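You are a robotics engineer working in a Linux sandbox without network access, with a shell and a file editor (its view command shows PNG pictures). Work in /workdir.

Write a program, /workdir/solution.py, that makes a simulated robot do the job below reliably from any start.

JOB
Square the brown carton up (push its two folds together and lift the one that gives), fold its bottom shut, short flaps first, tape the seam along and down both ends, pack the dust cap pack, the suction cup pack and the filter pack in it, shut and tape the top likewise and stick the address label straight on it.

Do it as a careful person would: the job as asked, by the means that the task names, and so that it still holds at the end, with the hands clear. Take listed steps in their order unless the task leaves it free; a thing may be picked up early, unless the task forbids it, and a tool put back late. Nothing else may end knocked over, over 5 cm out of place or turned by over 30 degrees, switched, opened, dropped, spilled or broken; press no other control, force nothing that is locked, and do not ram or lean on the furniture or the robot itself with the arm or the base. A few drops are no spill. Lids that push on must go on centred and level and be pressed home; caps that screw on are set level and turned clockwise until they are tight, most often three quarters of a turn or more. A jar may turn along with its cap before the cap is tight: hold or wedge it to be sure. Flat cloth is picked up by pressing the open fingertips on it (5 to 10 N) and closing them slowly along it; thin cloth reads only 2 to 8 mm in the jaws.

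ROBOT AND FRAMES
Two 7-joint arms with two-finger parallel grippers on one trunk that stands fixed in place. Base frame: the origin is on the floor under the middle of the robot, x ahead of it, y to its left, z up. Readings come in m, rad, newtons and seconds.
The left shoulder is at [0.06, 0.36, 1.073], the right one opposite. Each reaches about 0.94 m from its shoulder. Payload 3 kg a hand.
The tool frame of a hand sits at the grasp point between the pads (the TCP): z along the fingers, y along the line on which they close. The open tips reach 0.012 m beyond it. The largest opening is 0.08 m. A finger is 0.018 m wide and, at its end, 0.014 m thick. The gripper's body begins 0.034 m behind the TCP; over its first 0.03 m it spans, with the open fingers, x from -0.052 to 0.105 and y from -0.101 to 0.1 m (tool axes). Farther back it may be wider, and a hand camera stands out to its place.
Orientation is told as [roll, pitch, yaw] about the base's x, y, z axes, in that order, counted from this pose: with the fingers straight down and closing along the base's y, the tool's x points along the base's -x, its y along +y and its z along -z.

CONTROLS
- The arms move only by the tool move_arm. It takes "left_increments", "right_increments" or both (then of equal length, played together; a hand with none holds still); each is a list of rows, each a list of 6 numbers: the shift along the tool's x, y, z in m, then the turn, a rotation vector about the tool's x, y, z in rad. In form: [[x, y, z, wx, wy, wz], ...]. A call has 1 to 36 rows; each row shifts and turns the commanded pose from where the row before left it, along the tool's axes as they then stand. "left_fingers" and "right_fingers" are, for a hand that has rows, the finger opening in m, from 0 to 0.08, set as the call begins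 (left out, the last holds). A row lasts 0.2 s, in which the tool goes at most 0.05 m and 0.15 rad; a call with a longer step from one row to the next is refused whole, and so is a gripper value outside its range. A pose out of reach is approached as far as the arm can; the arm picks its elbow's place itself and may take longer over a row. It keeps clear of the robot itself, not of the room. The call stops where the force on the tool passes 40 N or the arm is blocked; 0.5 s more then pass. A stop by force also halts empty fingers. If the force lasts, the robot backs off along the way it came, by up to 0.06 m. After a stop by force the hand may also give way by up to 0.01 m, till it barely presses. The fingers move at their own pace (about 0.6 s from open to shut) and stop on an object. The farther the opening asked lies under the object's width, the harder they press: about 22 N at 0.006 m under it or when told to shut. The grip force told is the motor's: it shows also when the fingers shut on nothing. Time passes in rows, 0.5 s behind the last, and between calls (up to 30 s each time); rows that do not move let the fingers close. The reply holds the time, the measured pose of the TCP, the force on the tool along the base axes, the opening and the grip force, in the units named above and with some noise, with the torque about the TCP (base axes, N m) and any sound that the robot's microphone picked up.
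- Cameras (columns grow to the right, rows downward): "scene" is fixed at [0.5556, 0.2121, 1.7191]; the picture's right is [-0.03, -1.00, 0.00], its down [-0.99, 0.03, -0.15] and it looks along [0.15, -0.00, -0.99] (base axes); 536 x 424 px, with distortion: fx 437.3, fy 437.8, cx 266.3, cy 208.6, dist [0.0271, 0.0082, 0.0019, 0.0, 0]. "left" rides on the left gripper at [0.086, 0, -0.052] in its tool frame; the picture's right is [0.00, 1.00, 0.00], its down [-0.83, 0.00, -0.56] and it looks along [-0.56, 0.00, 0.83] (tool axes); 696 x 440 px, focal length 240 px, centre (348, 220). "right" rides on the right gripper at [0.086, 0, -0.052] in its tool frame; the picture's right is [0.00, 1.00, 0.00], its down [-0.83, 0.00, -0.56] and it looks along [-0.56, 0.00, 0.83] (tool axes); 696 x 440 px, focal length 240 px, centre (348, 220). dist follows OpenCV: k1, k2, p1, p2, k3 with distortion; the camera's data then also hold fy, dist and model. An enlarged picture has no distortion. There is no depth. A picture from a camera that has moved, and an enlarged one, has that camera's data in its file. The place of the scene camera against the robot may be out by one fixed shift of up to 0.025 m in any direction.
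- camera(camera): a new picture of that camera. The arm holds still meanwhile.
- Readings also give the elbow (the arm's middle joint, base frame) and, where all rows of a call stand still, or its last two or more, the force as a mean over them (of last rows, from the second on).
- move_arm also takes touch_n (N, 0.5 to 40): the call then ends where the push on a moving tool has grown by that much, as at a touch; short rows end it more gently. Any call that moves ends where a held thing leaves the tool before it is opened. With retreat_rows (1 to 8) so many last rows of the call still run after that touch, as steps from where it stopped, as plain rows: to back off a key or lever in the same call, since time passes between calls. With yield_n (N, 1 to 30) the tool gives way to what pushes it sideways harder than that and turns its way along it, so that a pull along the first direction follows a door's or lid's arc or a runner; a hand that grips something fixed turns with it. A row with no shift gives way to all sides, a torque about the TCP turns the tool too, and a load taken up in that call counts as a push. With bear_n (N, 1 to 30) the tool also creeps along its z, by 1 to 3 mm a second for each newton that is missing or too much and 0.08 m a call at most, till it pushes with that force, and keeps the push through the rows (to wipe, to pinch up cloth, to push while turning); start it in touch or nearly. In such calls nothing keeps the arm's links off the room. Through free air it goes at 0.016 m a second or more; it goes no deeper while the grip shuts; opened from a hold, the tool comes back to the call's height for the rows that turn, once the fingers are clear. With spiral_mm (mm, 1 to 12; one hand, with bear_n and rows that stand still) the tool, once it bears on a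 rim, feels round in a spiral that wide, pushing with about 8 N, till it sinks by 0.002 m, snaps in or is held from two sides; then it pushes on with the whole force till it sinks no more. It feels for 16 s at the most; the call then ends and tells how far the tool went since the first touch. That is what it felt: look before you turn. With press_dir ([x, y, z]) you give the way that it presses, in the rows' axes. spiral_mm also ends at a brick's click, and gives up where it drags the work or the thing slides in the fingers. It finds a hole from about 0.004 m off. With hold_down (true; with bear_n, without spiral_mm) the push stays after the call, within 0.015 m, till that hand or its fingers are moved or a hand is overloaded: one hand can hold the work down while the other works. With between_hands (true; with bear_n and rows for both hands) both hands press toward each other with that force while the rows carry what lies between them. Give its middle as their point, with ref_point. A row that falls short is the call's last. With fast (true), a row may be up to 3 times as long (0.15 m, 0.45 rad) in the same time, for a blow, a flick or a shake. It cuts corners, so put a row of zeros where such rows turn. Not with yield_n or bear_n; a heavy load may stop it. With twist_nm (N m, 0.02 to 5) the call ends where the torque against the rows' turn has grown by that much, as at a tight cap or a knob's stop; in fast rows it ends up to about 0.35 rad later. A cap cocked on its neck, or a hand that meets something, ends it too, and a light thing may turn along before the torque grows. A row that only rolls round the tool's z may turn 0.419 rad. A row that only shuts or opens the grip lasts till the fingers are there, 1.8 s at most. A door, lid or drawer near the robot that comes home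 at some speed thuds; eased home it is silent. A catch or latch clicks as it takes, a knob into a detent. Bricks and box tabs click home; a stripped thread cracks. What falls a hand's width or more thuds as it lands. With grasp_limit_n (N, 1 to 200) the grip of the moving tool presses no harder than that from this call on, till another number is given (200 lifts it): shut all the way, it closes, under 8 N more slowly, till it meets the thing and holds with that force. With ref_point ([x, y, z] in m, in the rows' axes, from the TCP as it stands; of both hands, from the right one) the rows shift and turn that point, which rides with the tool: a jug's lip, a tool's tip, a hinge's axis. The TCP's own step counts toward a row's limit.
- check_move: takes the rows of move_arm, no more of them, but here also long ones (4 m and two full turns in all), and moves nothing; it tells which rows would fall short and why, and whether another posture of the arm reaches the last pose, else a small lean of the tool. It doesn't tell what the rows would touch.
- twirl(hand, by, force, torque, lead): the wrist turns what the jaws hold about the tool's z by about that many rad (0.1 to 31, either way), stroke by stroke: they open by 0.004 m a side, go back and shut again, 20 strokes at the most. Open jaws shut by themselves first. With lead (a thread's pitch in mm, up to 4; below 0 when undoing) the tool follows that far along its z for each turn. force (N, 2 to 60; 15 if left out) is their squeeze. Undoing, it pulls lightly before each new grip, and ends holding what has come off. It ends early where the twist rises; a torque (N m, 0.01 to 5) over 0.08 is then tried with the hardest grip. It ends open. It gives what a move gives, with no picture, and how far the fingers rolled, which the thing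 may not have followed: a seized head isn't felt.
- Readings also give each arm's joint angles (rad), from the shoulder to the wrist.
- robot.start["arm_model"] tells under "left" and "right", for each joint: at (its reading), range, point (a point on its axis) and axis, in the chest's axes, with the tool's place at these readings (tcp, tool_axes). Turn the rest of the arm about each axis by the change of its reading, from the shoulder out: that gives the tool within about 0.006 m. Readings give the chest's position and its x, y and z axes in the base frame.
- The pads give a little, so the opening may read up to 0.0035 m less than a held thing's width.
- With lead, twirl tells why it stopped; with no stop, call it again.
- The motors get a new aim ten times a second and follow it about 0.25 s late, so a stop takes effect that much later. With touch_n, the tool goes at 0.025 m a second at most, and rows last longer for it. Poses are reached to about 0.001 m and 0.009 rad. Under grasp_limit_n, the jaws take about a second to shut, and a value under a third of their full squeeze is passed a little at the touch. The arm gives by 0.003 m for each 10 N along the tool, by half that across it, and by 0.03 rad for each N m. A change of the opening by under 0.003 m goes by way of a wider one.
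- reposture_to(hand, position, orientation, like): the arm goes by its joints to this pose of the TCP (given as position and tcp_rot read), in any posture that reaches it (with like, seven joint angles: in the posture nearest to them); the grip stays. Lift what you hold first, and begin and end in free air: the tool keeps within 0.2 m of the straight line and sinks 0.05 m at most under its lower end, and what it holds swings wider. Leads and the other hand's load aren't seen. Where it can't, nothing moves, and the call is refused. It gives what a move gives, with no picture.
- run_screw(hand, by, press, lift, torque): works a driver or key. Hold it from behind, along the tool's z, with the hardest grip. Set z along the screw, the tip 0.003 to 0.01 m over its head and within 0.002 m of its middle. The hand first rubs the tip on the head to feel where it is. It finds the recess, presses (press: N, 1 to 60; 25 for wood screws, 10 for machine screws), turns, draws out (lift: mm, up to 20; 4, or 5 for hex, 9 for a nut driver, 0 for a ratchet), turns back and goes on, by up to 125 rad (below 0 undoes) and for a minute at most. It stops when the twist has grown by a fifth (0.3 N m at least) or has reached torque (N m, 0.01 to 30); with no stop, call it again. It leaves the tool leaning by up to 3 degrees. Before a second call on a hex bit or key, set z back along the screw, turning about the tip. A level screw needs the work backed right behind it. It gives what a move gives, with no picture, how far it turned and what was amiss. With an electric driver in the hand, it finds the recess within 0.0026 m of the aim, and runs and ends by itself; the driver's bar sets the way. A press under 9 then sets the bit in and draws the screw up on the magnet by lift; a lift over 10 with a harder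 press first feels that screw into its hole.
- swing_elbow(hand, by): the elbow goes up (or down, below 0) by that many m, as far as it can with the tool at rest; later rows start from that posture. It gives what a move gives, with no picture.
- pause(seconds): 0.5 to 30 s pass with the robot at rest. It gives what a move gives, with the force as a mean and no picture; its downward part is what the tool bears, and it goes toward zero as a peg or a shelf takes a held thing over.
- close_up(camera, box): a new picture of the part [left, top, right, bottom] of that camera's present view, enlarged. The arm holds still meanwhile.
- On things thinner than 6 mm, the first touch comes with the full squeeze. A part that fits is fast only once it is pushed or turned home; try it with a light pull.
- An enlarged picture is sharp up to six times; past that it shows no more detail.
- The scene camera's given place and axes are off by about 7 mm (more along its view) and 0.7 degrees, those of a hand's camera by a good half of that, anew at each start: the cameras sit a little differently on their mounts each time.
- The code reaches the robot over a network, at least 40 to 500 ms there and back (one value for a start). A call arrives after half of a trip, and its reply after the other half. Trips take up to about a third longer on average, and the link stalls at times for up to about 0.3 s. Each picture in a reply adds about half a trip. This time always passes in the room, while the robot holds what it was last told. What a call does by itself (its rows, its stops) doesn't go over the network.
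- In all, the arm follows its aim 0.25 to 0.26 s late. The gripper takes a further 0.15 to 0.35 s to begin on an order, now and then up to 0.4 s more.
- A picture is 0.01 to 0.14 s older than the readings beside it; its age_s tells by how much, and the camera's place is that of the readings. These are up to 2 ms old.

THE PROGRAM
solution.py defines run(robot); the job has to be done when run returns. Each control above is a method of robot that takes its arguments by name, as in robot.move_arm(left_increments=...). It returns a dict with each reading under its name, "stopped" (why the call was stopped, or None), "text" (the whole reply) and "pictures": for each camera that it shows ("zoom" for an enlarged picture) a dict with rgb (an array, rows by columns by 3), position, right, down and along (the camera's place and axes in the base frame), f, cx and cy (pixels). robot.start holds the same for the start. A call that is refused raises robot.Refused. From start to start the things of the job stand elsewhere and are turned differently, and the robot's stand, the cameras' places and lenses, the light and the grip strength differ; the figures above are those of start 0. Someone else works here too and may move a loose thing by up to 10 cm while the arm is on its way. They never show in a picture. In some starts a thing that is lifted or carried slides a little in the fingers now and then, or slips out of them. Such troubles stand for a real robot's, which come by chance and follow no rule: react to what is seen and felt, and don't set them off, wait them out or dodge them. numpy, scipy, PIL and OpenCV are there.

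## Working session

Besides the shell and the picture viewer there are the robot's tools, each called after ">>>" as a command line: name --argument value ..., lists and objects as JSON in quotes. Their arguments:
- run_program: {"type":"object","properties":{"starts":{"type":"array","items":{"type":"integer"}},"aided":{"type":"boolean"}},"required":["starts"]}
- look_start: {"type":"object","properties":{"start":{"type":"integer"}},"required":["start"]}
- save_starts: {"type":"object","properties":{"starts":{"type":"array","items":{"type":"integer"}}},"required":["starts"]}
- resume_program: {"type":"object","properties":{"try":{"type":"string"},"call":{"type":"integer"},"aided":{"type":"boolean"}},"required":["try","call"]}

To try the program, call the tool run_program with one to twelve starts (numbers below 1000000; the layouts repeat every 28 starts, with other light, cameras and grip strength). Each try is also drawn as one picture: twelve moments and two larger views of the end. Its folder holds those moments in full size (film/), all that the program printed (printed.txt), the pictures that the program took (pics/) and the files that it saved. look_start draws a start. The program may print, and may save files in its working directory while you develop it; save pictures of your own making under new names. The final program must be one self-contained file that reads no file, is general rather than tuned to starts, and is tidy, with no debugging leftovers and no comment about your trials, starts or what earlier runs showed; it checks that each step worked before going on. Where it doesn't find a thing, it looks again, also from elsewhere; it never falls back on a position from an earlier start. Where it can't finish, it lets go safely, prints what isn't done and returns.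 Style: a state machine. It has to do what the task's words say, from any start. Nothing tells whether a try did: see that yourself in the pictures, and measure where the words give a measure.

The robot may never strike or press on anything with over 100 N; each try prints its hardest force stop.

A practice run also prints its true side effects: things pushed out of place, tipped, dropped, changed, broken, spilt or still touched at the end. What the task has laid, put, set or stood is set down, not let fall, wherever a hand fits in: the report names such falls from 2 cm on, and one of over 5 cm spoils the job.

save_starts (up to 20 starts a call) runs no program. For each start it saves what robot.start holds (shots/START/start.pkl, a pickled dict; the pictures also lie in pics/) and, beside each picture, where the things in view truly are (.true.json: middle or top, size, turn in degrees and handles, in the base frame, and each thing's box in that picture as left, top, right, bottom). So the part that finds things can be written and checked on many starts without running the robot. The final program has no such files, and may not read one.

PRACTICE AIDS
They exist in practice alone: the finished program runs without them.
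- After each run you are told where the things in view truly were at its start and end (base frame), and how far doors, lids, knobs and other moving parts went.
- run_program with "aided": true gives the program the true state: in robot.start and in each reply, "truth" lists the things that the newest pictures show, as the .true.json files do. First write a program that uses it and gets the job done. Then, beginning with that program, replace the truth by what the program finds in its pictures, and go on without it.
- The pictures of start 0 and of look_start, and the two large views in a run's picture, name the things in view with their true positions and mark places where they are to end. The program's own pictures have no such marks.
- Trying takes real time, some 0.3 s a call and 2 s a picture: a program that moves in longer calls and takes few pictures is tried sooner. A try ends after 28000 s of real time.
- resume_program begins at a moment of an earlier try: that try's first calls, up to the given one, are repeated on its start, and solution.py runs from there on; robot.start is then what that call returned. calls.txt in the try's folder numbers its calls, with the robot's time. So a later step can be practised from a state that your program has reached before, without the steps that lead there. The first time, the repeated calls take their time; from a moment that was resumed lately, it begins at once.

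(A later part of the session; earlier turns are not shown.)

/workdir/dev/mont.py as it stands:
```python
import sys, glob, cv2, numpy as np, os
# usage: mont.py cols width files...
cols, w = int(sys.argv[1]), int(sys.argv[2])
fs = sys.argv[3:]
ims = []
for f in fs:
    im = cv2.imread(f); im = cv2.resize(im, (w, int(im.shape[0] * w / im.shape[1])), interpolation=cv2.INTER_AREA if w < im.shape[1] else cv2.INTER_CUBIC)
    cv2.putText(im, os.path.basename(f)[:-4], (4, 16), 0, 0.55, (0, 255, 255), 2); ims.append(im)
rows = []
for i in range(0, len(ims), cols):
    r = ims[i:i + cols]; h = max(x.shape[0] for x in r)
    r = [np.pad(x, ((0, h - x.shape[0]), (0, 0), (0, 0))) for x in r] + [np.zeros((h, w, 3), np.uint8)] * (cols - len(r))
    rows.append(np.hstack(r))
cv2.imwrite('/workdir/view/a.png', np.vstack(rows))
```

```bash
cd /workdir; cat src/d_things.py; cat src/e_job.py
```

```text
# ---------------------------------------------------------------- handling the packs

def pose_cost(hand, pose, opening, obstacles):
    """Zero for a pose with room and reach to spare; None if the hand cannot take it."""
    reach = min(reach_left(hand, pose), reach_left(hand, (pose[0] + 0.05 * Z, pose[1])))
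    if reach < 0.005:
        return None
    points = hand_points(pose, opening)
    room = min([points[:, 2].min() - TABLE] + [block.distance(points) for block in obstacles])
    return None if room < 0.005 else 150 * max(0, 0.013 - room) + 30 * max(0, 0.02 - reach)


def ranked(choices, cost_of):
    """The choices whose cost is not None, cheapest first."""
    rated = [(cost_of(choice), choice) for choice in choices]
    return [choice for cost, choice in sorted((r for r in rated if r[0] is not None), key=lambda r: r[0])]


class Grasp:
    """A grasp of a pack across its width, from above: pitched about the closing line, rolled about the pack's length."""

    def __init__(self, hand, flip, pitch=0, roll=0, slide=0.0):
        self.hand, self.flip, self.pitch, self.roll, self.slide = hand, flip, pitch, roll, slide
        self.effort = abs(pitch) / 30 + abs(roll) / 15 + abs(slide) / 0.04

    def opening(self, pack):
        return min(0.08, pack.size[1] + 0.018 + 0.0005 * abs(self.roll))

    def holding(self, pack):
        """The tool's pose once the pack, at this place, lies true between the pads."""
        yaw, depth = pack.yaw + self.flip, 0.002 + 0.0003 * abs(self.roll) + 0.0001 * abs(self.pitch)
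        p = pack.at(up=pack.size[2] / 2 - depth) - self.slide * heading(yaw)
        return p, rot(heading(yaw + 90), self.pitch) @ down(yaw)

    def aimed(self, pack):
        p, R = self.holding(pack)
        return p, rot(pack.along, self.roll) @ R

    def cost(self, pack, obstacles, setting_down=False):
        cost = pose_cost(self.hand, self.holding(pack) if setting_down else self.aimed(pack), self.opening(pack), obstacles)
        return None if cost is None else cost + self.effort


PLAIN_GRASPS = [Grasp(hand, flip) for hand in HANDS for flip in (0, 180)]
ALL_GRASPS = [Grasp(hand, flip, pitch, roll, slide) for hand in HANDS for flip in (0, 180)
              for pitch in (0, -12, 12, -24, 24) for roll in (0, -10, 10) for slide in (0, -0.02, 0.02)]

# Where each pack goes in the carton: the grasp's slide, the hand's place along the carton, and its roll toward the far end.
PLACES = {'dust cap pack': (0.015, 0.043, 36), 'suction cup pack': (0.0, -0.002, 0), 'filter pack': (0.0, -0.002, 0)}


class Packing(Handling):

    def fixtures(self):
        return [Block(self.label.at(0.026), self.label.yaw, FEEDER), self.gun]

    def obstacles(self, but=None):
        others = [pack for name, pack in self.packs.items() if name != but]
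        return others + self.fixtures() + [self.carton.hull if self.carton else self.flat]

    def in_the_way(self, pack):
        """Whether the pack lies where the carton and the hands will work, or out of reach behind that."""
        zones = [Block(self.spot + vec(0.02, 0.16, 0), 0, (0.3, 0.77, 0.04)), Block(self.spot + vec(0.3, 0.26, 0), 0, (0.3, 0.6, 0.04))]
        return min(zone.gap_to(pack) for zone in zones) < 0.003

    def free(self, pack, obstacles, room):
        outline = pack.outline()
        return (outline[:, 0].min() > self.table.near - 0.003 and self.table.right - 0.003 < outline[:, 1].min()
                and outline[:, 1].max() < self.table.left and min(block.gap_to(pack) for block in obstacles) > room)

    def packing_grasp(self, name, pack):
        grasps = [Grasp('left', flip, slide=PLACES[name][0]) for flip in (0, 180)]
        return next(iter(ranked(grasps, lambda grasp: grasp.cost(pack, self.obstacles(name)))), None)

    def plan_move(self, name, parking):
        """A grasp of the pack and a place to set it down: out of the way if parking, else fit for the packing grasp."""
        pack, obstacles = self.packs[name], self.obstacles(name)
        grasps = ranked(ALL_GRASPS, lambda grasp: grasp.cost(pack, obstacles))[:20]

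        def slot_cost(slot):
            if not self.free(slot, obstacles, 0.025) or parking and self.in_the_way(slot):
                return None
            grasp = self.packing_grasp(name, slot)
            if grasp is None:
                return 3 + slot.middle[0] if parking else None
            return grasp.cost(slot, obstacles) + slot.middle[0] + 0.5 * np.linalg.norm(slot.middle - self.spot)

        rows = np.r_[self.table.right + np.arange(0.025, 0.2, 0.015), self.spot[1] + np.arange(0.58, 0.75, 0.04)]
        slots = ranked([Block((x, y), yaw, pack.size) for x in self.table.near + np.arange(0.05, 0.32, 0.02) for y in rows
                        for yaw in (0, 90, 180, 270)] if grasps else [], slot_cost)
        options = []
        for grasp in grasps:
            for slot in slots:
                cost = grasp.cost(slot, obstacles, True)
                if cost is not None and cost < grasp.effort + 0.3:
                    options.append((grasp.cost(pack, obstacles) + slot_cost(slot), grasp, slot))
                    break
        return min(options, key=lambda option: option[0])[1:] if options else None

    def plan_slide(self, name):
        """A fingertip pose on the pack, and a short slide after which the pack is easy to grasp."""
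        pack, obstacles = self.packs[name], self.obstacles(name)

        def fingertip(hand, yaw, lean):
            away = unit(level(pack.middle - SHOULDER[hand], 0))
            return hand, placed(pack.at(up=pack.size[2] / 2 + 0.0002 * lean), TIP, rot(np.cross(away, Z), lean) @ down(yaw))

        def touch_cost(touch, shift=0 * Z):
            hand, (p, R) = touch
            cost = pose_cost(hand, (p + shift, R), 0.01, obstacles)
            return None if cost is None else cost + 1 + R[2, 2]

        touches = ranked([fingertip(hand, yaw, lean) for hand in HANDS for yaw in range(0, 360, 20) for lean in (0, 15, 30, 40)],
                         touch_cost)
        room = min(0.005, min(block.gap_to(pack) for block in obstacles) - 0.001)
        for length in (0.03, 0.05, 0.08, 0.11, 0.15):
            for angle in sorted(range(0, 360, 15), key=cos):
                shift = length * heading(angle)
                way = [Block(pack.middle + share * shift, pack.yaw, pack.size) for share in sweep(0, 1, 0.01 / length)]
                if all(self.free(place, obstacles, room) for place in way) and any(
                        (grasp.cost(way[-1], obstacles) or 0) < 0.1 and grasp.cost(way[-1], obstacles) is not None for grasp in PLAIN_GRASPS):
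                    for touch in touches:
                        if None not in (touch_cost(touch, shift / 2), touch_cost(touch, shift)):
                            return *touch, shift
        return None

    def hover(self, name, hand, pose):
        """Looks at the pack from above the pose; tells whether it still lies where it was seen before."""
        before = self.packs[name]
        self.withdraw(*[other for other in HANDS if other != hand])
        self.travel({hand: (pose[0] + 0.14 * Z, pose[1])}, fingers=0.08)
        self.packs[name] = self.find_pack(name, hand)
        return np.linalg.norm(self.packs[name].middle - before.middle) < 0.008 and abs(self.packs[name].yaw - before.yaw) < 8

    def lift(self, name, grasp):
        pack, hand = self.packs[name], grasp.hand
        p, R = grasp.aimed(pack)
        self.go(hand, (p + 0.045 * Z, R), fingers=grasp.opening(pack))
        self.go(hand, (p, R), step=0.008)
        self.grip(hand, 0.0, 6)
        self.rep('grip ' + name, [hand], True)
        self.shift(hand, 0.07 * Z, step=0.015)
        if abs(self.gap(hand) - pack.size[1]) > 0.008:
            raise Trouble(f'the {name} is not in the hand')

    def move_pack(self, name, parking):
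        """Sets the pack down in a better place; tells whether there was a way to try."""
        plan = self.plan_move(name, parking)
        if plan and self.hover(name, plan[0].hand, plan[0].aimed(self.packs[name])):
            grasp, slot = plan
            hand, (p, R) = grasp.hand, grasp.holding(slot)
            print('move', name, grasp.hand, grasp.pitch, grasp.roll, grasp.slide, slot.middle, slot.yaw)
            self.lift(name, grasp)
            height = ABOVE_ALL if self.carton else TABLE + 0.17
            self.go(hand, within_reach(hand, level(self.pose(hand)[0], height), self.pose(hand)[1]),
                    within_reach(hand, level(p, height), R), (p + 0.05 * Z, R), (p + 0.012 * Z, R))
            self.go(hand, (p - 0.008 * Z, R), step=0.002, touch_n=3)
            self.grip(hand, min(0.08, self.gap(hand) + 0.016), 4)
            self.shift(hand, 0.05 * Z, step=0.02)
            self.packs[name] = slot
        return bool(plan)

    def slide_pack(self, name):
        """Draws the pack out of a tight place with a fingertip; tells whether there was a way to try."""
        plan, before = self.plan_slide(name), self.packs[name]
        if plan and self.hover(name, *plan[:2]):
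            hand, (p, R), shift = plan
            print('slide', name, hand, R[:, 2], shift)
            pack = self.packs[name]
            self.go(hand, (p + pack.middle - before.middle + 0.015 * Z, R), fingers=0.01)
            self.shift(hand, -0.025 * Z, step=0.002, touch_n=2)
            self.shift(hand, 0 * Z, hold=3, bear_n=5, press=-Z)
            self.shift(hand, shift, step=0.006, bear_n=5, press=-Z)
            self.shift(hand, 0.04 * Z, step=0.01)
            self.packs[name] = Block(pack.middle + shift, pack.yaw, pack.size)
        return bool(plan)

    def improve(self, names, parking):
        """One step toward a better place for one of these packs; failing that, a neighbour makes way.

        Tells whether there was a step to try."""
        neighbours = [other for other in self.packs if other not in names
                      and any(self.packs[other].gap_to(self.packs[name]) < 0.08 for name in names)]
        return any(any(self.move_pack(name, parking) for name in group) or any(map(self.slide_pack, group))
                   for group in (names, neighbours))


# ---------------------------------------------------------------- the job

WORK_YAW = 32


class Job(Packing):

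    def __init__(self, robot):
        super().__init__(robot)
        self.packs, self.packed = {}, {}
        self.flat = self.carton = self.gun = self.gun_home = self.label = None

    # ------------------------------------------------------------ carton

    def bring(self, spot, yaw):
        """Looks for the carton and sets it on the spot, if it is not there."""
        for _ in range(3):
            self.carton = self.find_carton(self.carton)
            goal = Carton(spot, yaw, self.carton.stance)
            if np.linalg.norm(self.carton.middle - goal.middle) < 0.02 and abs(self.carton.yaw - yaw) < 5:
                return
            low = self.carton.middle[2] < TABLE + 0.1
            self.carry(self.carton, goal, 0, (-0.03, 0.038 if low else 0))
            self.carton = goal
        raise Trouble('the carton does not stay on its spot')

    def tip(self, stance, grip=(0, 0)):
        goal = Carton(self.spot, 0, stance)
        self.carry(self.carton, goal, 90, grip)
        self.carton = goal

    def shut(self, left_angle, stance):
        self.fold_short_flaps(self.carton)
        self.fold_long_flaps(self.carton, left_angle, 0.05)
        self.carton = Carton(self.carton.middle, self.carton.yaw, stance)

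    # ------------------------------------------------------------ gun

    def gun_grasp(self, gun, up=0.0, hold=Hold()):
        return hold.placed(level(gun.at(-0.035, -0.019), TABLE + 0.029 + up), np.zeros(3), down(gun.yaw))

    def tape(self):
        self.carton = self.find_carton(self.carton, ['left'])
        self.travel({'left': self.gun_grasp(self.gun, 0.2)}, fingers=0.08)
        self.gun = self.find_gun()
        self.gun_home = self.gun_home or self.gun
        self.go('left', self.gun_grasp(self.gun, 0.05), fingers=0.042)
        self.go('left', self.gun_grasp(self.gun), step=0.015)
        self.grip('left', 0.0, 8)
        if abs(self.gap('left') - 0.021) > 0.006:
            raise Trouble('the gun is not in the hand')
        self.note_handle()
        self.shift('left', 0.08 * Z, step=0.015)
        self.go('left', (level(self.pose('left')[0], 1.0), None))
        upright = rot(self.carton.across, -10) @ axes(-self.carton.across, Z)
        self.go('left', placed(level(self.carton.at(0, 0.25), self.carton.middle[2] + 0.11), ROLLER, upright), turn=0.1)
        self.lay_tape(self.carton, self.gun_hold())
        self.go('left', self.gun_grasp(self.gun_home, 0.25), turn=0.1)
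        hold = self.gun_hold()
        self.go('left', self.gun_grasp(self.gun_home, 0.025, hold))
        self.go('left', self.gun_grasp(self.gun_home, -0.01, hold), step=0.002, touch_n=4)
        self.rep('gun down', ['left'], True)
        self.grip('left', 0.042, 4)
        self.shift('left', 0.1 * Z, step=0.02)
        self.gun = self.gun_home

    # ------------------------------------------------------------ states

    def survey(self):
        self.look_round()
        self.spot = vec(self.table.near + 0.095, 0.19 - 0.8 * max(0, self.table.near - 0.53), 0)
        return 'align_carton'

    def align_carton(self):
        """Slides the flat carton to where both hands reach its folds; packs on that way are moved first."""
        goal = Block(self.spot + vec(0.005, 0.1, 0), -90, FLAT)
        if np.linalg.norm(self.flat.middle - goal.middle) < 0.012 and abs(self.flat.yaw - goal.yaw) < 4:
            return 'clear_packs'
        way = sliding_way(self.flat, goal, self.fixtures(), self.packs.values())
        blocking = [name for name, pack in self.packs.items() if min(place.gap_to(pack) for place in way[1:]) < 0.005]
        if blocking and self.improve(blocking, True):
            return 'align_carton'
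        self.withdraw('right')
        self.flat = self.find_flat(self.flat)
        if np.linalg.norm(self.flat.middle - way[0].middle) < 0.01:
            self.drag(sliding_way(self.flat, goal, self.fixtures(), self.packs.values()))
            self.flat = self.find_flat(goal)
        return 'align_carton'

    def clear_packs(self):
        waiting = [name for name, pack in self.packs.items() if self.in_the_way(pack)]
        if waiting:
            require(self.improve(waiting, True), f'the {waiting[0]} cannot be moved out of the way')
            return 'clear_packs'
        self.withdraw('right')
        return 'square_carton'

    def square_carton(self):
        self.flat = self.find_flat(self.flat)
        self.push_open(self.flat)
        self.bend_walls(self.flat, 132)
        self.carton = Carton(self.flat.at(0.095), self.flat.yaw + 90, TUBE)
        return 'upend_carton'

    def upend_carton(self):
        self.carton = self.find_carton(self.carton)
        self.tip(UPENDED)
        return 'shut_bottom'

    def shut_bottom(self):
        self.bring(self.spot, WORK_YAW)
        self.shut(0, UPENDED_SHUT)
        return 'tape_bottom'

    def tape_bottom(self):
        self.tape()
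        return 'turn_on_end'

    def turn_on_end(self):
        self.bring(self.spot, 0)
        self.tip(ON_END)
        return 'turn_upright'

    def turn_upright(self):
        self.carton = self.find_carton(self.carton)
        self.tip(UPRIGHT, (-0.036, 0))
        return 'make_room'

    def make_room(self):
        self.bring(self.spot, WORK_YAW)
        self.open_left_flap(self.carton)
        self.carton = self.find_carton(self.carton)
        return 'pack'

    def pack(self):
        if not self.packs:
            return 'shut_top'
        name = next(iter(self.packs))
        grasp = self.packing_grasp(name, self.packs[name])
        if grasp is None:
            require(self.improve([name], False), f'the {name} cannot be reached')
        elif self.hover(name, 'left', grasp.aimed(self.packs[name])):
            self.lift(name, grasp)
            self.look_inside(name)
            _, along, roll = PLACES[name]
            below = self.packed['suction cup pack'].size[2] if name == 'filter pack' else 0
            self.lower_into(self.carton, along, roll, TABLE + 0.009 + below + self.packs[name].size[2] + 0.0003 * roll)
            self.packed[name] = self.packs.pop(name)
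            self.look_inside(None)
        return 'pack'

    def shut_top(self):
        self.carton = self.find_carton(self.carton)
        self.shut(-48, UPRIGHT_SHUT)
        return 'tape_top'

    def tape_top(self):
        self.tape()
        return 'stick_label'

    def stick_label(self):
        def pinch(label, back, up):
            R = axes(label.along * cos(30) - Z * sin(30), -label.across)
            return placed(level(label.at(-0.015 - back), TABLE + LABEL[2] + 0.002 + up), vec(0, 0, 0.031), R)

        hand = np.vstack([hand_points(pinch(self.label, back, 0), 0.056) for back in (0, 0.04)])
        spots = [self.spot + shift * Y for shift in np.arange(0, 0.1, 0.02)]
        self.bring(max(spots, key=lambda spot: min(0.025, Carton(spot, WORK_YAW, UPRIGHT_SHUT).hull.distance(hand))), WORK_YAW)
        self.withdraw('left')
        self.travel({'right': pinch(self.label, 0.04, 0.06)}, fingers=0.056)
        self.label = self.find_label()
        self.take_label(self.label)
        self.label_look()
        self.lay_label(self.carton)
        self.carton = self.find_carton(self.carton)
        return 'finish'

    def finish(self):
        self.withdraw(*HANDS)
        return None
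```

```bash
cd /workdir; cat dev/dv.py; cat dev/lib.py | head -120; cat last.sh; ls runs/075_start0 runs/075_start0/film; cat runs/075_start0/printed.txt | cut -c1-220 | head -150
```

```text
import sys, glob, pickle, time, os
sys.path.insert(0,'/workdir/dev')
for _f in sorted(glob.glob('/workdir/src/[a-y]_*.py')): exec(compile(open(_f).read(),_f,'exec'))
import lib
np.set_printoptions(precision=3, suppress=True, linewidth=160)
def true_carton(b):
    T=b.truth; g=lambda *ks: next((np.array(T[k]['centre']) for k in ks if k in T),None)
    f,k,l,r=g('brown carton'),g('brown carton back wall'),g('brown carton left wall'),g('brown carton right wall')
    if abs(l[2]-r[2])<.1: return (l+r)/2,wrap(bearing(l-r),0,180)
    return (f+k+l+r)/4,wrap(bearing(f-k)-90,0,180)
class Dev(Job):
    loud=False; verbose=True
    def __init__(s, robot):
        super().__init__(robot); s.truth={}; s.n=0; s.note(robot.start); s.sc=None; s.k=0
    def note(s,r):
        for t in r.get('truth',[]) or []: s.truth[t['name']]=t
    def call(s,name,**kw):
        s.n+=1; r=super().call(name,**kw); s.note(r)
        if r['stopped'] and 'as was asked' not in r['stopped']: print('#%d'%s.n,'STOP',r['stopped'])
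        for l in r['text'].split('\n'):
            if l.startswith('stops so') and l!=getattr(s,'stops',l): print('#%d'%s.n,l[:120])
            if l.startswith('stops so'): s.stops=l
            if 'out of reach' in l: print('#%d'%s.n,l[:10],l[l.find('('):][:160])
            if 'heard' in l and (s.loud or 'rip' not in l): print('   #%d'%s.n,l[:80])
        return r
    def rep(s,tag,hands=HANDS,t=False):
        print('#%d'%s.n,tag,*[f"{h[0].upper()}{s.pose(h)[0]} F{s.force(h)}"+(f" T{s.reply[h+'_wrist_torque']} g{s.gap(h)}" if t else '') for h in hands])
    def angles(s): return ' '.join('%s=%s'%(''.join(w[0] for w in n.split()[2:]),round(t['now'])) for n,t in sorted(s.truth.items()) if 'now' in t and ('flap' in n or 'left' in n) and abs(t['now'])>1.5)
    def sq(s,a,f):
        if a>60: print('#%d'%s.n,'sq',round(a),np.round(f,1),s.truth.get('brown carton left wall',{}).get('now'))
    def dbg(s,tag):
        F=[s.force(h) for h in HANDS]; c=s.carton
        print('#%d'%s.n,tag,'F',*[vec(f@c.along,f@c.across,f[2]).round(1) for f in F],s.angles())
    def trace(s,C,RO):
        r=s.point('left',RO)-C.at(up=0.0505); F=vec(*s.reply.get('left_mean force',s.force('left')))+4.3*Z; R=s.pose('left')[1]; n,a=C.along,C.across
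        print('#%d'%s.n,(1000*vec(r@n,r@a,r[2])).round(0),round(math.degrees(math.atan2(R[:,0]@n,R[2,0]))),vec(F@n,F@a,F[2]).round(1),round(np.dot(s.reply['left_wrist_torque'],a),2),*[l[6:40] for l in s.reply['text'].split('\n') if 'heard' in l])
    def pic(s,cam,name=None):
        p=s.call('camera',camera=cam)['pictures'][cam]
        if cam=='scene': s.sc=p
        if name: lib.save(name,p['rgb'])
        return p
    def around(s,p,size,name,cam='scene'):
        if cam!='scene':
            v=s.view(cam,np.array(p)+size/2*np.vstack([np.eye(3),-np.eye(3)])); lib.save(name,v.rgb); return v
        c=s.sc or s.pic('scene')
        u,v=lib.project(c,np.array(p,float)); k=c['f']*size/2/np.dot(np.array(p)-c['position'],c['along']); W,H=536,424
        z=s.call('close_up',camera=cam,box=[int(x) for x in (max(0,u-k*W/H),max(0,v-k),min(W,u+k*W/H),min(H,v+k))])['pictures']['zoom']
        if name: lib.save(name,z['rgb'])
        return z
    def dump(s,tag,views,**extra):
        s.k+=1
        pickle.dump(dict(tag=tag,views={k:dict(rgb=v.rgb,position=v.position,axes=v.axes,focal=v.focal,centre=v.centre) for k,v in views.items()},truth=dict(s.truth),poses={h:s.pose(h) for h in HANDS},gaps={h:s.gap(h) for h in HANDS},**extra),open('d%03d_%s.pkl'%(s.n,tag),'wb'))
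    KEEP=('packs','packed','flat','carton','gun','gun_home','label','table','spot','flat_spot','camera_shift','truth')
    def play(s,state='survey',until=None):
        t0=time.time()
        try:
            while state and state!=until:
                print('== #%d %s t=%d real=%d'%(s.n,state,s.reply['time_s'],time.time()-t0))
                pickle.dump((state,{k:getattr(s,k) for k in s.KEEP if hasattr(s,k)}),open('state%03d.pkl'%s.n,'wb'))
                state=getattr(s,state)()
        except Trouble as e:
            print('TROUBLE',e,[l[:300] for l in s.reply['text'].split('\n') if 'reach' in l]); s.rep('at',t=True); s.pic('scene','zz'); print(s.angles())
        print('calls',s.n,'real',round(time.time()-t0))
    def resume(s,run,n,until=None,state=None):
        st,d=pickle.load(open(glob.glob('/workdir/runs/%s*/state%03d.pkl'%(run,n))[0],'rb')); s.__dict__.update(d); s.n=n; s.play(state or st,until)
class Stub(Dev):
    "truth instead of sight, with the pictures kept"
    def true_flat(s):
        t=s.truth['brown carton inside']; e=heading(t['yaw']); return Block(vec(*t['top'])+0.042*np.cross(Z,e)+0.075*e,t['yaw'],FLAT)
    def true_label(s):
        t=s.truth['address label']; return Block(t['centre'],t['yaw']+90,LABEL)
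    def true_pack(s,name):
        t=s.truth[name]; old=s.packs.get(name); return Block(t['centre'],wrap(t['yaw'],old.yaw if old else 0,180),PACKS[name])
    def true_gun(s):
        t=s.truth['red tape gun']; return Block(t['centre'],t['yaw'],GUN)
    def look_round(s):
        s.travel({'left':(vec(.6,.47,1.08),down()),'right':(vec(.6,.03,1.08),down())},fingers=0.08)
        V={}
        for h in HANDS:
            V[h]=s.view(h); p,R=s.pose(h)
            V[h+'_pads']=s.view(h,p+np.array([(x,y,z) for x in(-.012,.012) for y in(-.062,.062) for z in(-.012,.014)])@R.T)
        s.dump('survey',V)
        s.flat=s.true_flat(); s.label=s.true_label(); s.gun=s.true_gun(); s.packs={n:s.true_pack(n) for n in PACKS}
        far=int(os.getcwd().split('start')[-1])%28 in (5,8); s.table=Table(.58,-.15,1.) if far else Table(.53,-.2,1.)
    def find_flat(s,guess):
        s.travel({'left':(level(guess.middle-0.1*X,1.02),down())},fingers=0.08)
        s.dump('flat',{'left':s.view('left',corners(guess,0.03))},guess=guess); f=s.true_flat(); print('flat',f.middle,f.yaw); return f
    def find_pack(s,name,hand):
        s.dump('pack',{hand:s.view(hand,corners(s.packs[name],0.04))},name=name,guess=s.packs[name]); p=s.true_pack(name); d=p.middle-s.packs[name].middle
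        if np.linalg.norm(d)>.004: print('pack off',d,round(p.yaw-s.packs[name].yaw))
        return p
    def find_carton(s,guess,hands=HANDS):
        top=TABLE+guess.size[2]
        s.travel({h:(level(guess.hull.at(0,SIDE[h]*0.12),top+0.16),side_axes(h,guess.across,-Z,90)) for h in hands},fingers=0.08)
        s.dump('carton',{h:s.view(h,corners(guess.hull,0.03)) for h in hands},guess=guess); m,y=true_carton(s); c=Carton(m,y,guess.stance)
        print('carton',m,round(y,1),'off',(m-guess.middle)*1000,s.angles()); return c
    def find_gun(s):
        s.dump('gun',{'left':s.view('left')},guess=s.gun); return s.true_gun()
    def note_handle(s): s.dump('handle0',{'left':s.view('left')})
    def gun_hold(s):
        s.dump('handle',{'left':s.view('left')}); g=s.truth['red tape gun']; p,R=s.pose('left'); c=R.T@(g['centre']-p); h=R.T@(g['handles'][0]-p); print('hold',c,h,g['tilt'],s.gap('left'))
        d=h-c; sig=-math.degrees(math.atan2(d[2],d[0]))
        if abs(R[2,0])>.9: sig=np.sign(sig)*abs(g['tilt']-90)
        if abs(sig)<1.5: sig=0
        Q=rot(Y,sig); return Hold((c-Q@vec(-0.035,0.019,0))*(1,0,1)*(sig!=0 or abs(c[0]+.035)>.004),sig)
    def find_label(s):
        s.dump('label',{'right':s.view('right',corners(s.label,0.02))},guess=s.label); return s.true_label()
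    def label_look(s):
        C=s.carton; R=axes(C.along*cos(30)-Z*sin(30),-C.across); p=C.at(-0.03,-0.028,0.17)
        s.travel({'right':(p,R),'left':(level(C.at(0.03,0.08),1.08),side_axes('left',C.across,-Z,90))},fingers={'left':.08,'right':0.0})
        s.dump('held_label',{'left':s.view('left'),'right':s.view('right')}); t=s.truth['address label']; p,R=s.pose('right'); print('label',R.T@(t['centre']-p),t['yaw'],t['tilt'])
    def look_inside(s,name):
        C=s.carton; s.travel({'left':(level(C.at(0,-0.06),1.06),side_axes('left',C.across,-Z,90))})
        s.dump('inside',{'left':s.view('left')},name=name,guess=C); m,y=true_carton(s); s.carton=Carton(m,y,C.stance)
        if not name: print('inside',[( ((vec(*s.truth[n]['centre'])-m)@rot(Z,y)*1000).round(0).tolist(),round(s.truth[n]['yaw']-y),s.truth[n]['tilt']) for n in s.packed])
import numpy as np, cv2, math
from scipy.spatial.transform import Rotation as Rot
np.set_printoptions(precision=4, suppress=True, linewidth=160)
R0 = np.diag([-1., 1., -1.])
X, Y, Z = np.eye(3)
A = lambda *v: np.array(v, float)
rad = math.radians
def unit(v):
    v = np.asarray(v, float); return v / np.linalg.norm(v)
def rot(axis, deg): return Rot.from_rotvec(unit(axis) * rad(deg)).as_matrix()
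def from_rpy(r): return Rot.from_euler('xyz', r).as_matrix() @ R0
def to_rpy(R): return Rot.from_matrix(R @ R0).as_euler('xyz')
def frame(z, x=None, y=None):
    z = unit(z)
    if x is not None:
        x = unit(np.asarray(x, float) - z * np.dot(x, z)); y = np.cross(z, x)
    else:
        y = unit(np.asarray(y, float) - z * np.dot(y, z)); x = np.cross(y, z)
    return np.column_stack([x, y, z])
def down(yaw=0): return rot(Z, yaw) @ R0

class Abort(Exception): pass
def dev(f):
    def run(robot):
        b = Bot(robot, False)
        try: f(b)
        except Abort: pass
        print('calls', b.n)
    return run
class Bot:
    strict = True
    def __init__(s, robot, verbose=True):
        s.r = robot; s.last = robot.start; s.v = verbose; s.n = 0
        s.cmd = {h: s.pose(h) for h in ('left', 'right')}
        s.truth = {}
        s.note(s.last)
    def note(s, r):
        for t in r.get('truth', []) or []: s.truth[t['name']] = t
    def pose(s, h): return np.array(s.last[h + '_position'], float), from_rpy(s.last[h + '_tcp_rot'])
    def force(s, h): return np.array(s.last[h + '_wrist_force'])
    def gap(s, h): return s.last[h + '_finger_gap']
    def q(s, h): return np.array(s.last[h + '_joint angles'])
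    def call(s, name, **kw):
        r = getattr(s.r, name)(**kw); s.n += 1; s.note(r)
        if 'left_position' in r: s.last = r
        return r
    def show(s, tag, hands=('left', 'right')):
        r = s.last
        out = f"[{s.n}] t={r['time_s']} {tag}"
        for h in hands:
            out += f" | {h[0].upper()} p={np.array(r[h+'_position'])} F={r[h+'_wrist_force']} T={r[h+'_wrist_torque']} gap={r[h+'_finger_gap']}"
        extra = [l[:150] for l in r['text'].split('\n') if not l.startswith(('stops so', 'stopped in', 'time_s', 'left_', 'right_', 'chest', 'left joints', 'right joints'))]
        print(out, r['stopped'] or '', ' '.join(extra))
    def rows(s, h, way, counts):
        p, R = s.cmd[h]; out = []
        for (p1, R1), n in zip(way, counts):
            w = Rot.from_matrix(R.T @ R1).as_rotvec() / n; d = (p1 - p) / n
            for _ in range(n):
                out.append([float(v) for v in np.r_[R.T @ d, w]])
                R = R @ Rot.from_rotvec(w).as_matrix()
            p, R = p1, R1
        return out
    def go(s, left=None, right=None, step=0.04, turn=0.13, lf=None, rf=None, hold=0, tag='', **kw):
        ways = {}
        for h, w in (('left', left), ('right', right)):
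            if w is None: continue
            if isinstance(w, tuple): w = [w]
            p, R = s.cmd[h]; full = []
            for p1, R1 in w:
                p = p if p1 is None else np.array(p1, float); R = R if R1 is None else R1
                full.append((p, R))
            ways[h] = full
        m = max(len(w) for w in ways.values()); counts = [1] * m
        for h, w in ways.items():
            w += [w[-1]] * (m - len(w)); p, R = s.cmd[h]
            for i, (p1, R1) in enumerate(w):
                counts[i] = max(counts[i], math.ceil(np.linalg.norm(p1 - p) / step - 1e-6), math.ceil(Rot.from_matrix(R.T @ R1).magnitude() / turn - 1e-6))
                p, R = p1, R1
        rows = {h: s.rows(h, w, counts) + [[0.] * 6] * hold for h, w in ways.items()}
        N = sum(counts) + hold
        for i in range(0, N, 36):
            a = {h + '_increments': rows[h][i:i + 36] for h in rows}
            if i == 0:
                if lf is not None: a['left_fingers'] = lf
                if rf is not None: a['right_fingers'] = rf
            r = s.call('move_arm', **a, **kw)
            if r['stopped']: break
        for h, w in ways.items():
            p, R = s.pose(h)
            off = np.linalg.norm(p - w[-1][0]); offr = Rot.from_matrix(R.T @ w[-1][1]).magnitude()
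            if r['stopped'] or 'bear_n' in kw or 'yield_n' in kw or off > 0.012 or offr > 0.08:
                s.cmd[h] = (p, R)
                if s.v and not r['stopped']: print('   off', h, p - w[-1][0], round(offr, 3))
            else: s.cmd[h] = w[-1]
        if s.v: s.show(tag, list(ways))
        if s.strict and ((r['stopped'] and not ('touch_n' in kw and 'limit' not in r['stopped'])) or 'out of reach' in r['text']):
            s.show('ABORT ' + tag); s.pic('scene', 'zz'); raise Abort()
        return r
    def one(s, h, way, f=None, **kw):
        return s.go(**{h: way, h[0] + 'f': f}, **kw)
    def by(s, h, d, f=None, **kw):
        return s.one(h, (s.cmd[h][0] + np.array(d, float), None), f, **kw)
    def grip(s, h, f, n=5, **kw):
        return s.one(h, (None, None), f, hold=n - 1, **kw)
    def posture(s, h, p, R, like=None):
        kw = {} if like is None else dict(like=[float(v) for v in like])
        r = s.call('reposture_to', hand=h, position=[float(v) for v in p], orientation=[float(v) for v in to_rpy(R)], **kw)
        s.cmd[h] = s.pose(h)
        if s.v: s.show('posture', [h]); print('    q', s.q(h))
        return r
    def pic(s, cam, name=None):
        p = s.call('camera', camera=cam)['pictures'][cam]
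        if name: cv2.imwrite(name + '.png', p['rgb'][:, :, ::-1])
        return p
    def zoom(s, cam, box, name=None):
        p = s.call('close_up', camera=cam, box=[int(v) for v in box])['pictures']['zoom']
        if name: cv2.imwrite(name + '.png', p['rgb'][:, :, ::-1])
        return p
    def around(s, p, size, name=None, cam='scene'):
        c = s.r.start['pictures'].get('scene') if cam == 'scene' else None
#!/bin/bash
# prints the newest run's log and makes a montage of its own pictures
d=$(ls -d /workdir/runs/* | sort | tail -1); echo $d; cut -c1-${W:-260} $d/printed.txt | tail -${N:-60}
fs=$(ls $d/*.png | grep -v film.png); [ -n "$fs" ] && python3 /workdir/dev/mont.py ${1:-3} ${2:-600} $fs
runs/075_start0:
calls.txt
d005_survey.pkl
d008_pack.pkl
d019_flat.pkl
d026_flat.pkl
d029_flat.pkl
d036_flat.pkl
d039_pack.pkl
d047_pack.pkl
d050_pack.pkl
d058_pack.pkl
d069_flat.pkl
d107_carton.pkl
d119_carton.pkl
d131_carton.pkl
d155_carton.pkl
d157_gun.pkl
d161_handle0.pkl
d165_handle.pkl
d194_handle.pkl
d201_carton.pkl
d213_carton.pkl
d223_carton.pkl
d235_carton.pkl
d247_carton.pkl
d258_carton.pkl
d261_pack.pkl
d267_inside.pkl
d275_inside.pkl
d278_pack.pkl
d284_inside.pkl
d292_inside.pkl
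d295_pack.pkl
d301_inside.pkl
d309_inside.pkl
d312_carton.pkl
d337_carton.pkl
d339_gun.pkl
d343_handle0.pkl
d347_handle.pkl
d373_handle.pkl
d380_carton.pkl
d383_label.pkl
d391_held_label.pkl
film
film.png
pics
printed.txt
solution.py
state000.pkl
state005.pkl
state016.pkl
state026.pkl
state036.pkl
state044.pkl
state047.pkl
state055.pkl
state066.pkl
state067.pkl
state104.pkl
state116.pkl
state153.pkl
state198.pkl
state220.pkl
state232.pkl
state258.pkl
state275.pkl
state292.pkl
state309.pkl
state335.pkl
state377.pkl
zz.png

runs/075_start0/film:
00_0s.png
01_41s.png
02_66s.png
03_104s.png
04_156s.png
05_240s.png
06_304s.png
07_427s.png
08_590s.png
09_770s.png
10_859s.png
11_931s.png
== #0 survey t=0 real=0
== #5 align_carton t=2 real=9
move dust cap pack left 0 0 0 [ 0.58  -0.175  0.76 ] 0
#11 grip dust cap pack L[0.655 0.029 0.779] F[ 0.7  0.  -0.1] T[0.01, -0.04, -0.01] g0.0511
== #16 align_carton t=27 real=54
flat [0.726 0.316 0.745] -57.0
#23 dragged L[0.632 0.263 0.765] F[ 3.1 -3.4  7.9] T[0.04, -0.05, 0.01] g0.0794
flat [0.655 0.286 0.745] -86.0
== #26 align_carton t=53 real=95
flat [0.655 0.286 0.745] -86.0
#33 dragged L[0.632 0.265 0.765] F[ 2.7 -0.2  7.1] T[0.03, 0.01, 0.03] g0.0802
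flat [0.634 0.289 0.745] -92.0
== #36 align_carton t=68 real=112
== #36 clear_packs t=68 real=112
slide suction cup pack left [ 0.485 -0.12  -0.866] [-0.078  0.078  0.   ]
== #44 clear_packs t=86 real=129
pack off [ 0.069 -0.072  0.   ] -1
== #47 clear_packs t=93 real=137
slide suction cup pack left [ 0.486 -0.118 -0.866] [-0.077  0.021  0.   ]
== #55 clear_packs t=108 real=156
move suction cup pack left 0 0 0 [0.58  0.81  0.758] 0
#61 grip suction cup pack L[0.813 0.179 0.774] F[ 1.3 -0.2 -0.5] T[0.03, -0.01, 0.01] g0.0491
== #66 clear_packs t=132 real=189
== #67 square_carton t=133 real=191
flat [0.634 0.289 0.745] -92.0
#88 sq 62 6.2 66.7
#89 sq 69 4.0 74.9
#94 sq 92 [-0.5  0.5  5.8] 92.2
#95 sq 102 [ 0.5 -0.4  6.4] 102.5
#96 sq 112 [ 0.3 -2.1  6.3] 113.1
#98 leaning L[0.628 0.082 0.923] F[0.9 4.7 4.3] R[ 0.624 -0.045  0.899] F[ 0.2 -5.9 -3.3]
#99 leaned L[0.628 0.082 0.923] F[0.6 3.4 4. ] R[ 0.624 -0.045  0.9  ] F[-0.2 -4.5 -2.9]
#99 sq 132 [0.6 3.4 4. ] 131.0
#100 back L[0.628 0.114 0.947] F[0.3 1.4 1.2] R[ 0.625 -0.007  0.927] F[-0.5 -1.7 -0.7]
#101 sq 110 [-0.8 -1.6  3.2] 112.0
#102 sq 91 [-0.4  0.2  4.3] 86.5
== #104 upend_carton t=241 real=332
carton [0.63  0.207 0.853] -2.2 off [-1.042 13.362 -0.   ] lw=86
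== #116 shut_bottom t=271 real=365
carton [0.625 0.189 0.864] 0.3 off [ 0.  -1.5  0.5] lw=90
carton [0.626 0.191 0.864] 32.1 off [1.  0.5 0.5] lw=90
#136 short F [-0.9  0.6  0.6] [-0.4 -0.2 -0.4] lbf=73 lw=89 rbf=69
#143 edge F [-0.  -0.2  1.3] [-1.1  0.2  9.4] bbf=32 lbf=91 lw=88 rbf=91
#147 right down F [-0.2  0.1 -0.9] [-2.6 -0.6 11.8] bbf=90 btf=2 lbf=90 lw=88 rbf=90
#149 left down F [ 0.3  3.3 14.2] [ 1.5 -2.3 12.5] bbf=90 btf=5 fbf=90 lbf=90 lw=88 rbf=90
#153 seam F [-0.7  1.   0.7] [ 1.9 -2.  12.4] bbf=90 fbf=90 ftf=7 lbf=90 lw=88 rbf=90
== #153 tape_bottom t=364 real=461
carton [0.621 0.193 0.864] 32.2 off [-5.5  2.   0.5] bbf=90 fbf=90 ftf=7 lbf=90 lw=88 rbf=90
hold [-0.035  0.017 -0.   ] [ 0.058 -0.    -0.001] 91 0.022
#168 [-125.   -1.  -57.] -14 [-3.5  0.2  0.2] 0.6
#169 [-122.    1.   -6.] -15 [-4.1  0.6  0.5] 0.6
#170 [-118.   -1.    3.] -15 [-4.2  0.4  1.5] 0.59
#171 [-111.   -1.   11.] -16 [-4.4  0.3  2.3] 0.49
#172 [-105.    0.   13.] -15 [-5.7  0.3  4. ] 0.66
#173 [-88.  -1.  17.] -14 [-7.2  0.3  9.7] 0.81
#178 [-45.   2. -36.] 7 [-10.3   2.5   6. ] 1.46  rip, rip
#179 [ 27.  -0. -71.] 26 [-15.2   2.7   7.6] 2.14  rip
#180 [125.   4. -73.] 42 [0.3 0.5 6.3] 0.81
#181 [134.   1. -72.] 48 [0.4 0.1 5.1] 0.67
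#182 [137.  -1. -77.] 52 [-0.6 -0.7  7.1] 1.04
#183 [133.  -1. -82.] 55 [ 0.8 -0.1 10.8] 1.69
#184 [130.   0. -68.] 52 [ 0.6 -0.2  4.9] 0.46
#185 [123.   0. -57.] 43 [ 0.6 -0.   9.3] 1.27
#186 [124.  -1. -56.] 38 [ 1.3 -0.2 13.7] 1.97
#187 [128.  -0. -58.] 33 [ 1.6 -0.3 17.2] 2.47
#188 [131.  -0. -58.] 28 [ 0.6  0.6 19.5] 2.92
   #190 heard: snap
hold [-0.048  0.017  0.023] [ 0.037  0.    -0.016] 25 0.0221
#196 gun down L[0.7   0.584 0.77 ] F[ 0.2 -0.4 -2.4] T[0.04, 0.23, -0.03] g0.0221
== #198 turn_on_end t=479 real=676
carton [0.742 0.191 0.864] 14.5 off [121.   -1.5   0.5] bbf=90 fbf=90 lbf=90 lw=87 rbf=90
carton [0.625 0.19  0.864] -0.3 off [-0.5 -0.5  0.5] bbf=90 fbf=90 lbf=90 lw=87 rbf=90
== #220 turn_upright t=524 real=752
carton [0.625 0.191 0.853] -0.7 off [ 0.   0.5 -0. ] bbf=90 fbf=90 lbf=90 lw=87 rbf=90
== #232 make_room t=555 real=806
carton [0.624 0.189 0.791] -0.5 off [-1.  -1.   0.5] bbf=90 fbf=89 lbf=90 lw=89 rbf=90
carton [0.625 0.191 0.791] 31.7 off [0.5 1.  0.5] bbf=89 fbf=89 lbf=90 lw=88 rbf=90
carton [0.625 0.194 0.79 ] 31.3 off [ 0.   3.  -0.5] bbf=90 fbf=90 ftf=-45 lbf=90 lw=88 rbf=90
== #258 pack t=610 real=910
#264 grip dust cap pack L[ 0.564 -0.176  0.777] F[0.7 0.1 0.3] T[0.03, -0.01, 0.0] g0.0512
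#270 in F [ 0.5 -0.5 -1.1] [ 0.3 -0.7 -0.1] bbf=90 fbf=90 ftf=-45 lbf=90 lw=88 rbf=90
#271 down L[0.66  0.22  0.806] F[ 2.3 -0.3  0.1]
inside [([55.0, -2.0, -23.0], -78, 1)]
== #275 pack t=648 real=964
#281 grip suction cup pack L[0.581 0.81  0.775] F[ 0.6 -0.4 -0.1] T[-0.01, -0.01, 0.01] g0.0488
#287 in F [ 0.   0.4 -0.5] [-0.9  0.3  0.2] bbf=89 fbf=90 ftf=-46 lbf=90 lw=88 rbf=90
#288 down L[0.625 0.196 0.816] F[-0.1  0.6 -0.9]
inside [([56.0, -1.0, -23.0], -79, 1), ([-3.0, 6.0, -29.0], 91, 1)]
== #292 pack t=683 real=1007
#298 grip filter pack L[ 0.613 -0.077  0.77 ] F[ 0.2 -0.2  0.3] T[0.02, 0.02, 0.0] g0.0478
#304 in F [ 0.5  0.3 -0.2] [0.9 0.9 0.8] bbf=89 fbf=89 ftf=-45 lbf=90 lw=88 rbf=90
#305 down L[0.626 0.196 0.817] F[-0.6  0.2  0.1]
inside [([56.0, -1.0, -23.0], -79, 1), ([-3.0, 6.0, -29.0], 91, 1), ([-2.0, 7.0, 5.0], -89, 1)]
== #309 pack t=715 real=1045
== #309 shut_top t=715 real=1045
carton [0.629 0.197 0.791] 30.3 off [0.  0.  0.5] bbf=89 fbf=89 ftf=-45 lbf=90 lw=88 rbf=90
#317 short F [ 0.9  0.1 -1.1] [ 0.  -0.1 -0.8] bbf=90 fbf=90 ftf=-45 lbf=90 ltf=69 lw=88 rbf=90 rtf=70
#324 edge F [-0.  -1.4  2.2] [-1.  -0.2  9.9] bbf=90 btf=32 fbf=90 ftf=-45 lbf=90 ltf=91 lw=88 rbf=90 rtf=91
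#328 right down F [-0.2 -0.3 -1.1] [-2.2  0.1 11.1] bbf=90 btf=90 fbf=90 ftf=-45 lbf=90 ltf=90 lw=88 rbf=90 rtf=90
#331 left down F [-1.7  4.  14.6] [ 0.1  0.3 11.5] bbf=90 btf=90 fbf=90 ftf=90 lbf=90 ltf=90 lw=88 rbf=90 rtf=90
#335 seam F [ 0.1  0.5 -0.3] [-0.6 -4.5 11. ] bbf=90 btf=90 fbf=90 ftf=90 lbf=90 ltf=90 lw=88 rbf=90 rtf=90
== #335 tape_top t=789 real=1167
carton [0.625 0.199 0.79 ] 32.7 off [-3.   2.5 -0.5] bbf=90 btf=90 fbf=90 ftf=90 lbf=90 ltf=90 lw=88 rbf=90 rtf=90
hold [-0.034  0.018  0.011] [ 0.055 -0.    -0.018] 108 0.022
#350 [-125.    1.  -56.] -14 [-3.2 -0.   0.2] 0.55
#351 [-122.   -2.   -5.] -15 [-3.1  0.9  0.7] 0.64  snap, rip
#352 [-117.    0.    5.] -16 [-2.7  0.   2.5] 0.28  rip
#353 [-108.    1.   12.] -16 [-1.1 -0.2  1.5] 0.0
#354 [-99.  -1.  11.] -15 [-0.4  0.1  2.3] -0.18
#355 [-83.  -1.  11.] -16 [-0.6  0.4  8.2] -0.54  rip
#360 [-31.  -0.   9.] 6 [-1.4  0.8 14.6] -0.25  rip, rip, rip
#361 [36.  0. 10.] 26 [ 0.1 -0.6  8.7] 0.4  rip, rip, rip, rip
#362 [109.   0.  10.] 45 [-1.  -0.4  6.3] 0.51  rip, rip, rip
#363 [121.   0.   2.] 47 [1.1 0.2 1.6] -0.27
#364 [124.   0.  -9.] 51 [2.4 0.1 0.3] -0.61
#365 [122.  -0. -20.] 53 [3.2 0.1 0.2] -0.69
#366 [118.  -0. -60.] 54 [ 3.5 -0.1  0.3] -0.74
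   #367 heard: snap
#367 [118.   0. -59.] 42 [ 2.  -0.1  0.6] -0.61  snap
hold [-0.034  0.016  0.012] [ 0.054 -0.001 -0.018] 18 0.0219
#375 gun down L[0.717 0.582 0.769] F[ 0.2  0.1 -3.3] T[-0.03, 0.25, 0.02] g0.0219
== #377 stick_label t=895 real=1401
carton [0.623 0.202 0.79 ] 31.5 off [-2.   2.5 -0.5] bbf=90 btf=90 fbf=90 ftf=90 lbf=90 ltf=90 lw=87 rbf=90 rtf=90
#386 pinched R[ 0.8   -0.006  0.833] F[-0.4 -0.5  0. ] T[0.06, 0.02, -0.03] g0.0004
label [0.    0.009 0.053] -58.0 41
#393 STOP stopped in row 20 (left hand): the force on the tool passed its limit at 47 N (the readings are from after the stop) (hand on the other arm); the commanded pose is now the measured one
TROUBLE stopped in row 20 (left hand): the force on the tool passed its limit at 47 N (the readings are from after the stop) (hand on the other arm); the commanded pose is now the measured one []
#393 at L[0.671 0.21  0.997] F[1.1 0.6 0.4] T[-0.06, 0.01, -0.04] g0.0797 R[0.6   0.158 0.903] F[ 0.3  1.1 -1.1] T[-0.05, 0.0, -0.04] g0.0004
bbf=90 btf=90 fbf=90 ftf=90 lbf=90 ltf=90 lw=87 rbf=90 rtf=90
calls 394 real 1457
```

```bash
cd /workdir; ls runs | tail -32; grep -l "snap" runs/*/printed.txt; grep -n -A32 "== #.* tape_bottom" runs/074*/printed.txt runs/073*/printed.txt runs/072*/printed.txt | cut -c1-170 | sed 's/runs.//; s/.printed.txt//' | head -110
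```

```text
049_start10
050_start10
051_start10
052_start10
053_start10
054_start10
055_start10
056_start10
057_start10
058_start10
059_start10
060_start10
061_start10
062_start10
063_start10
064_start10
065_start0
065_start1
065_start3
065_start5
065_start6
065_start7
066_start10
067_start10
068_start10
069_start10
070_start10
071_start0
072_start0
073_start0
074_start0
075_start0
runs/049_start10/printed.txt
runs/051_start10/printed.txt
runs/066_start10/printed.txt
runs/075_start0/printed.txt
```

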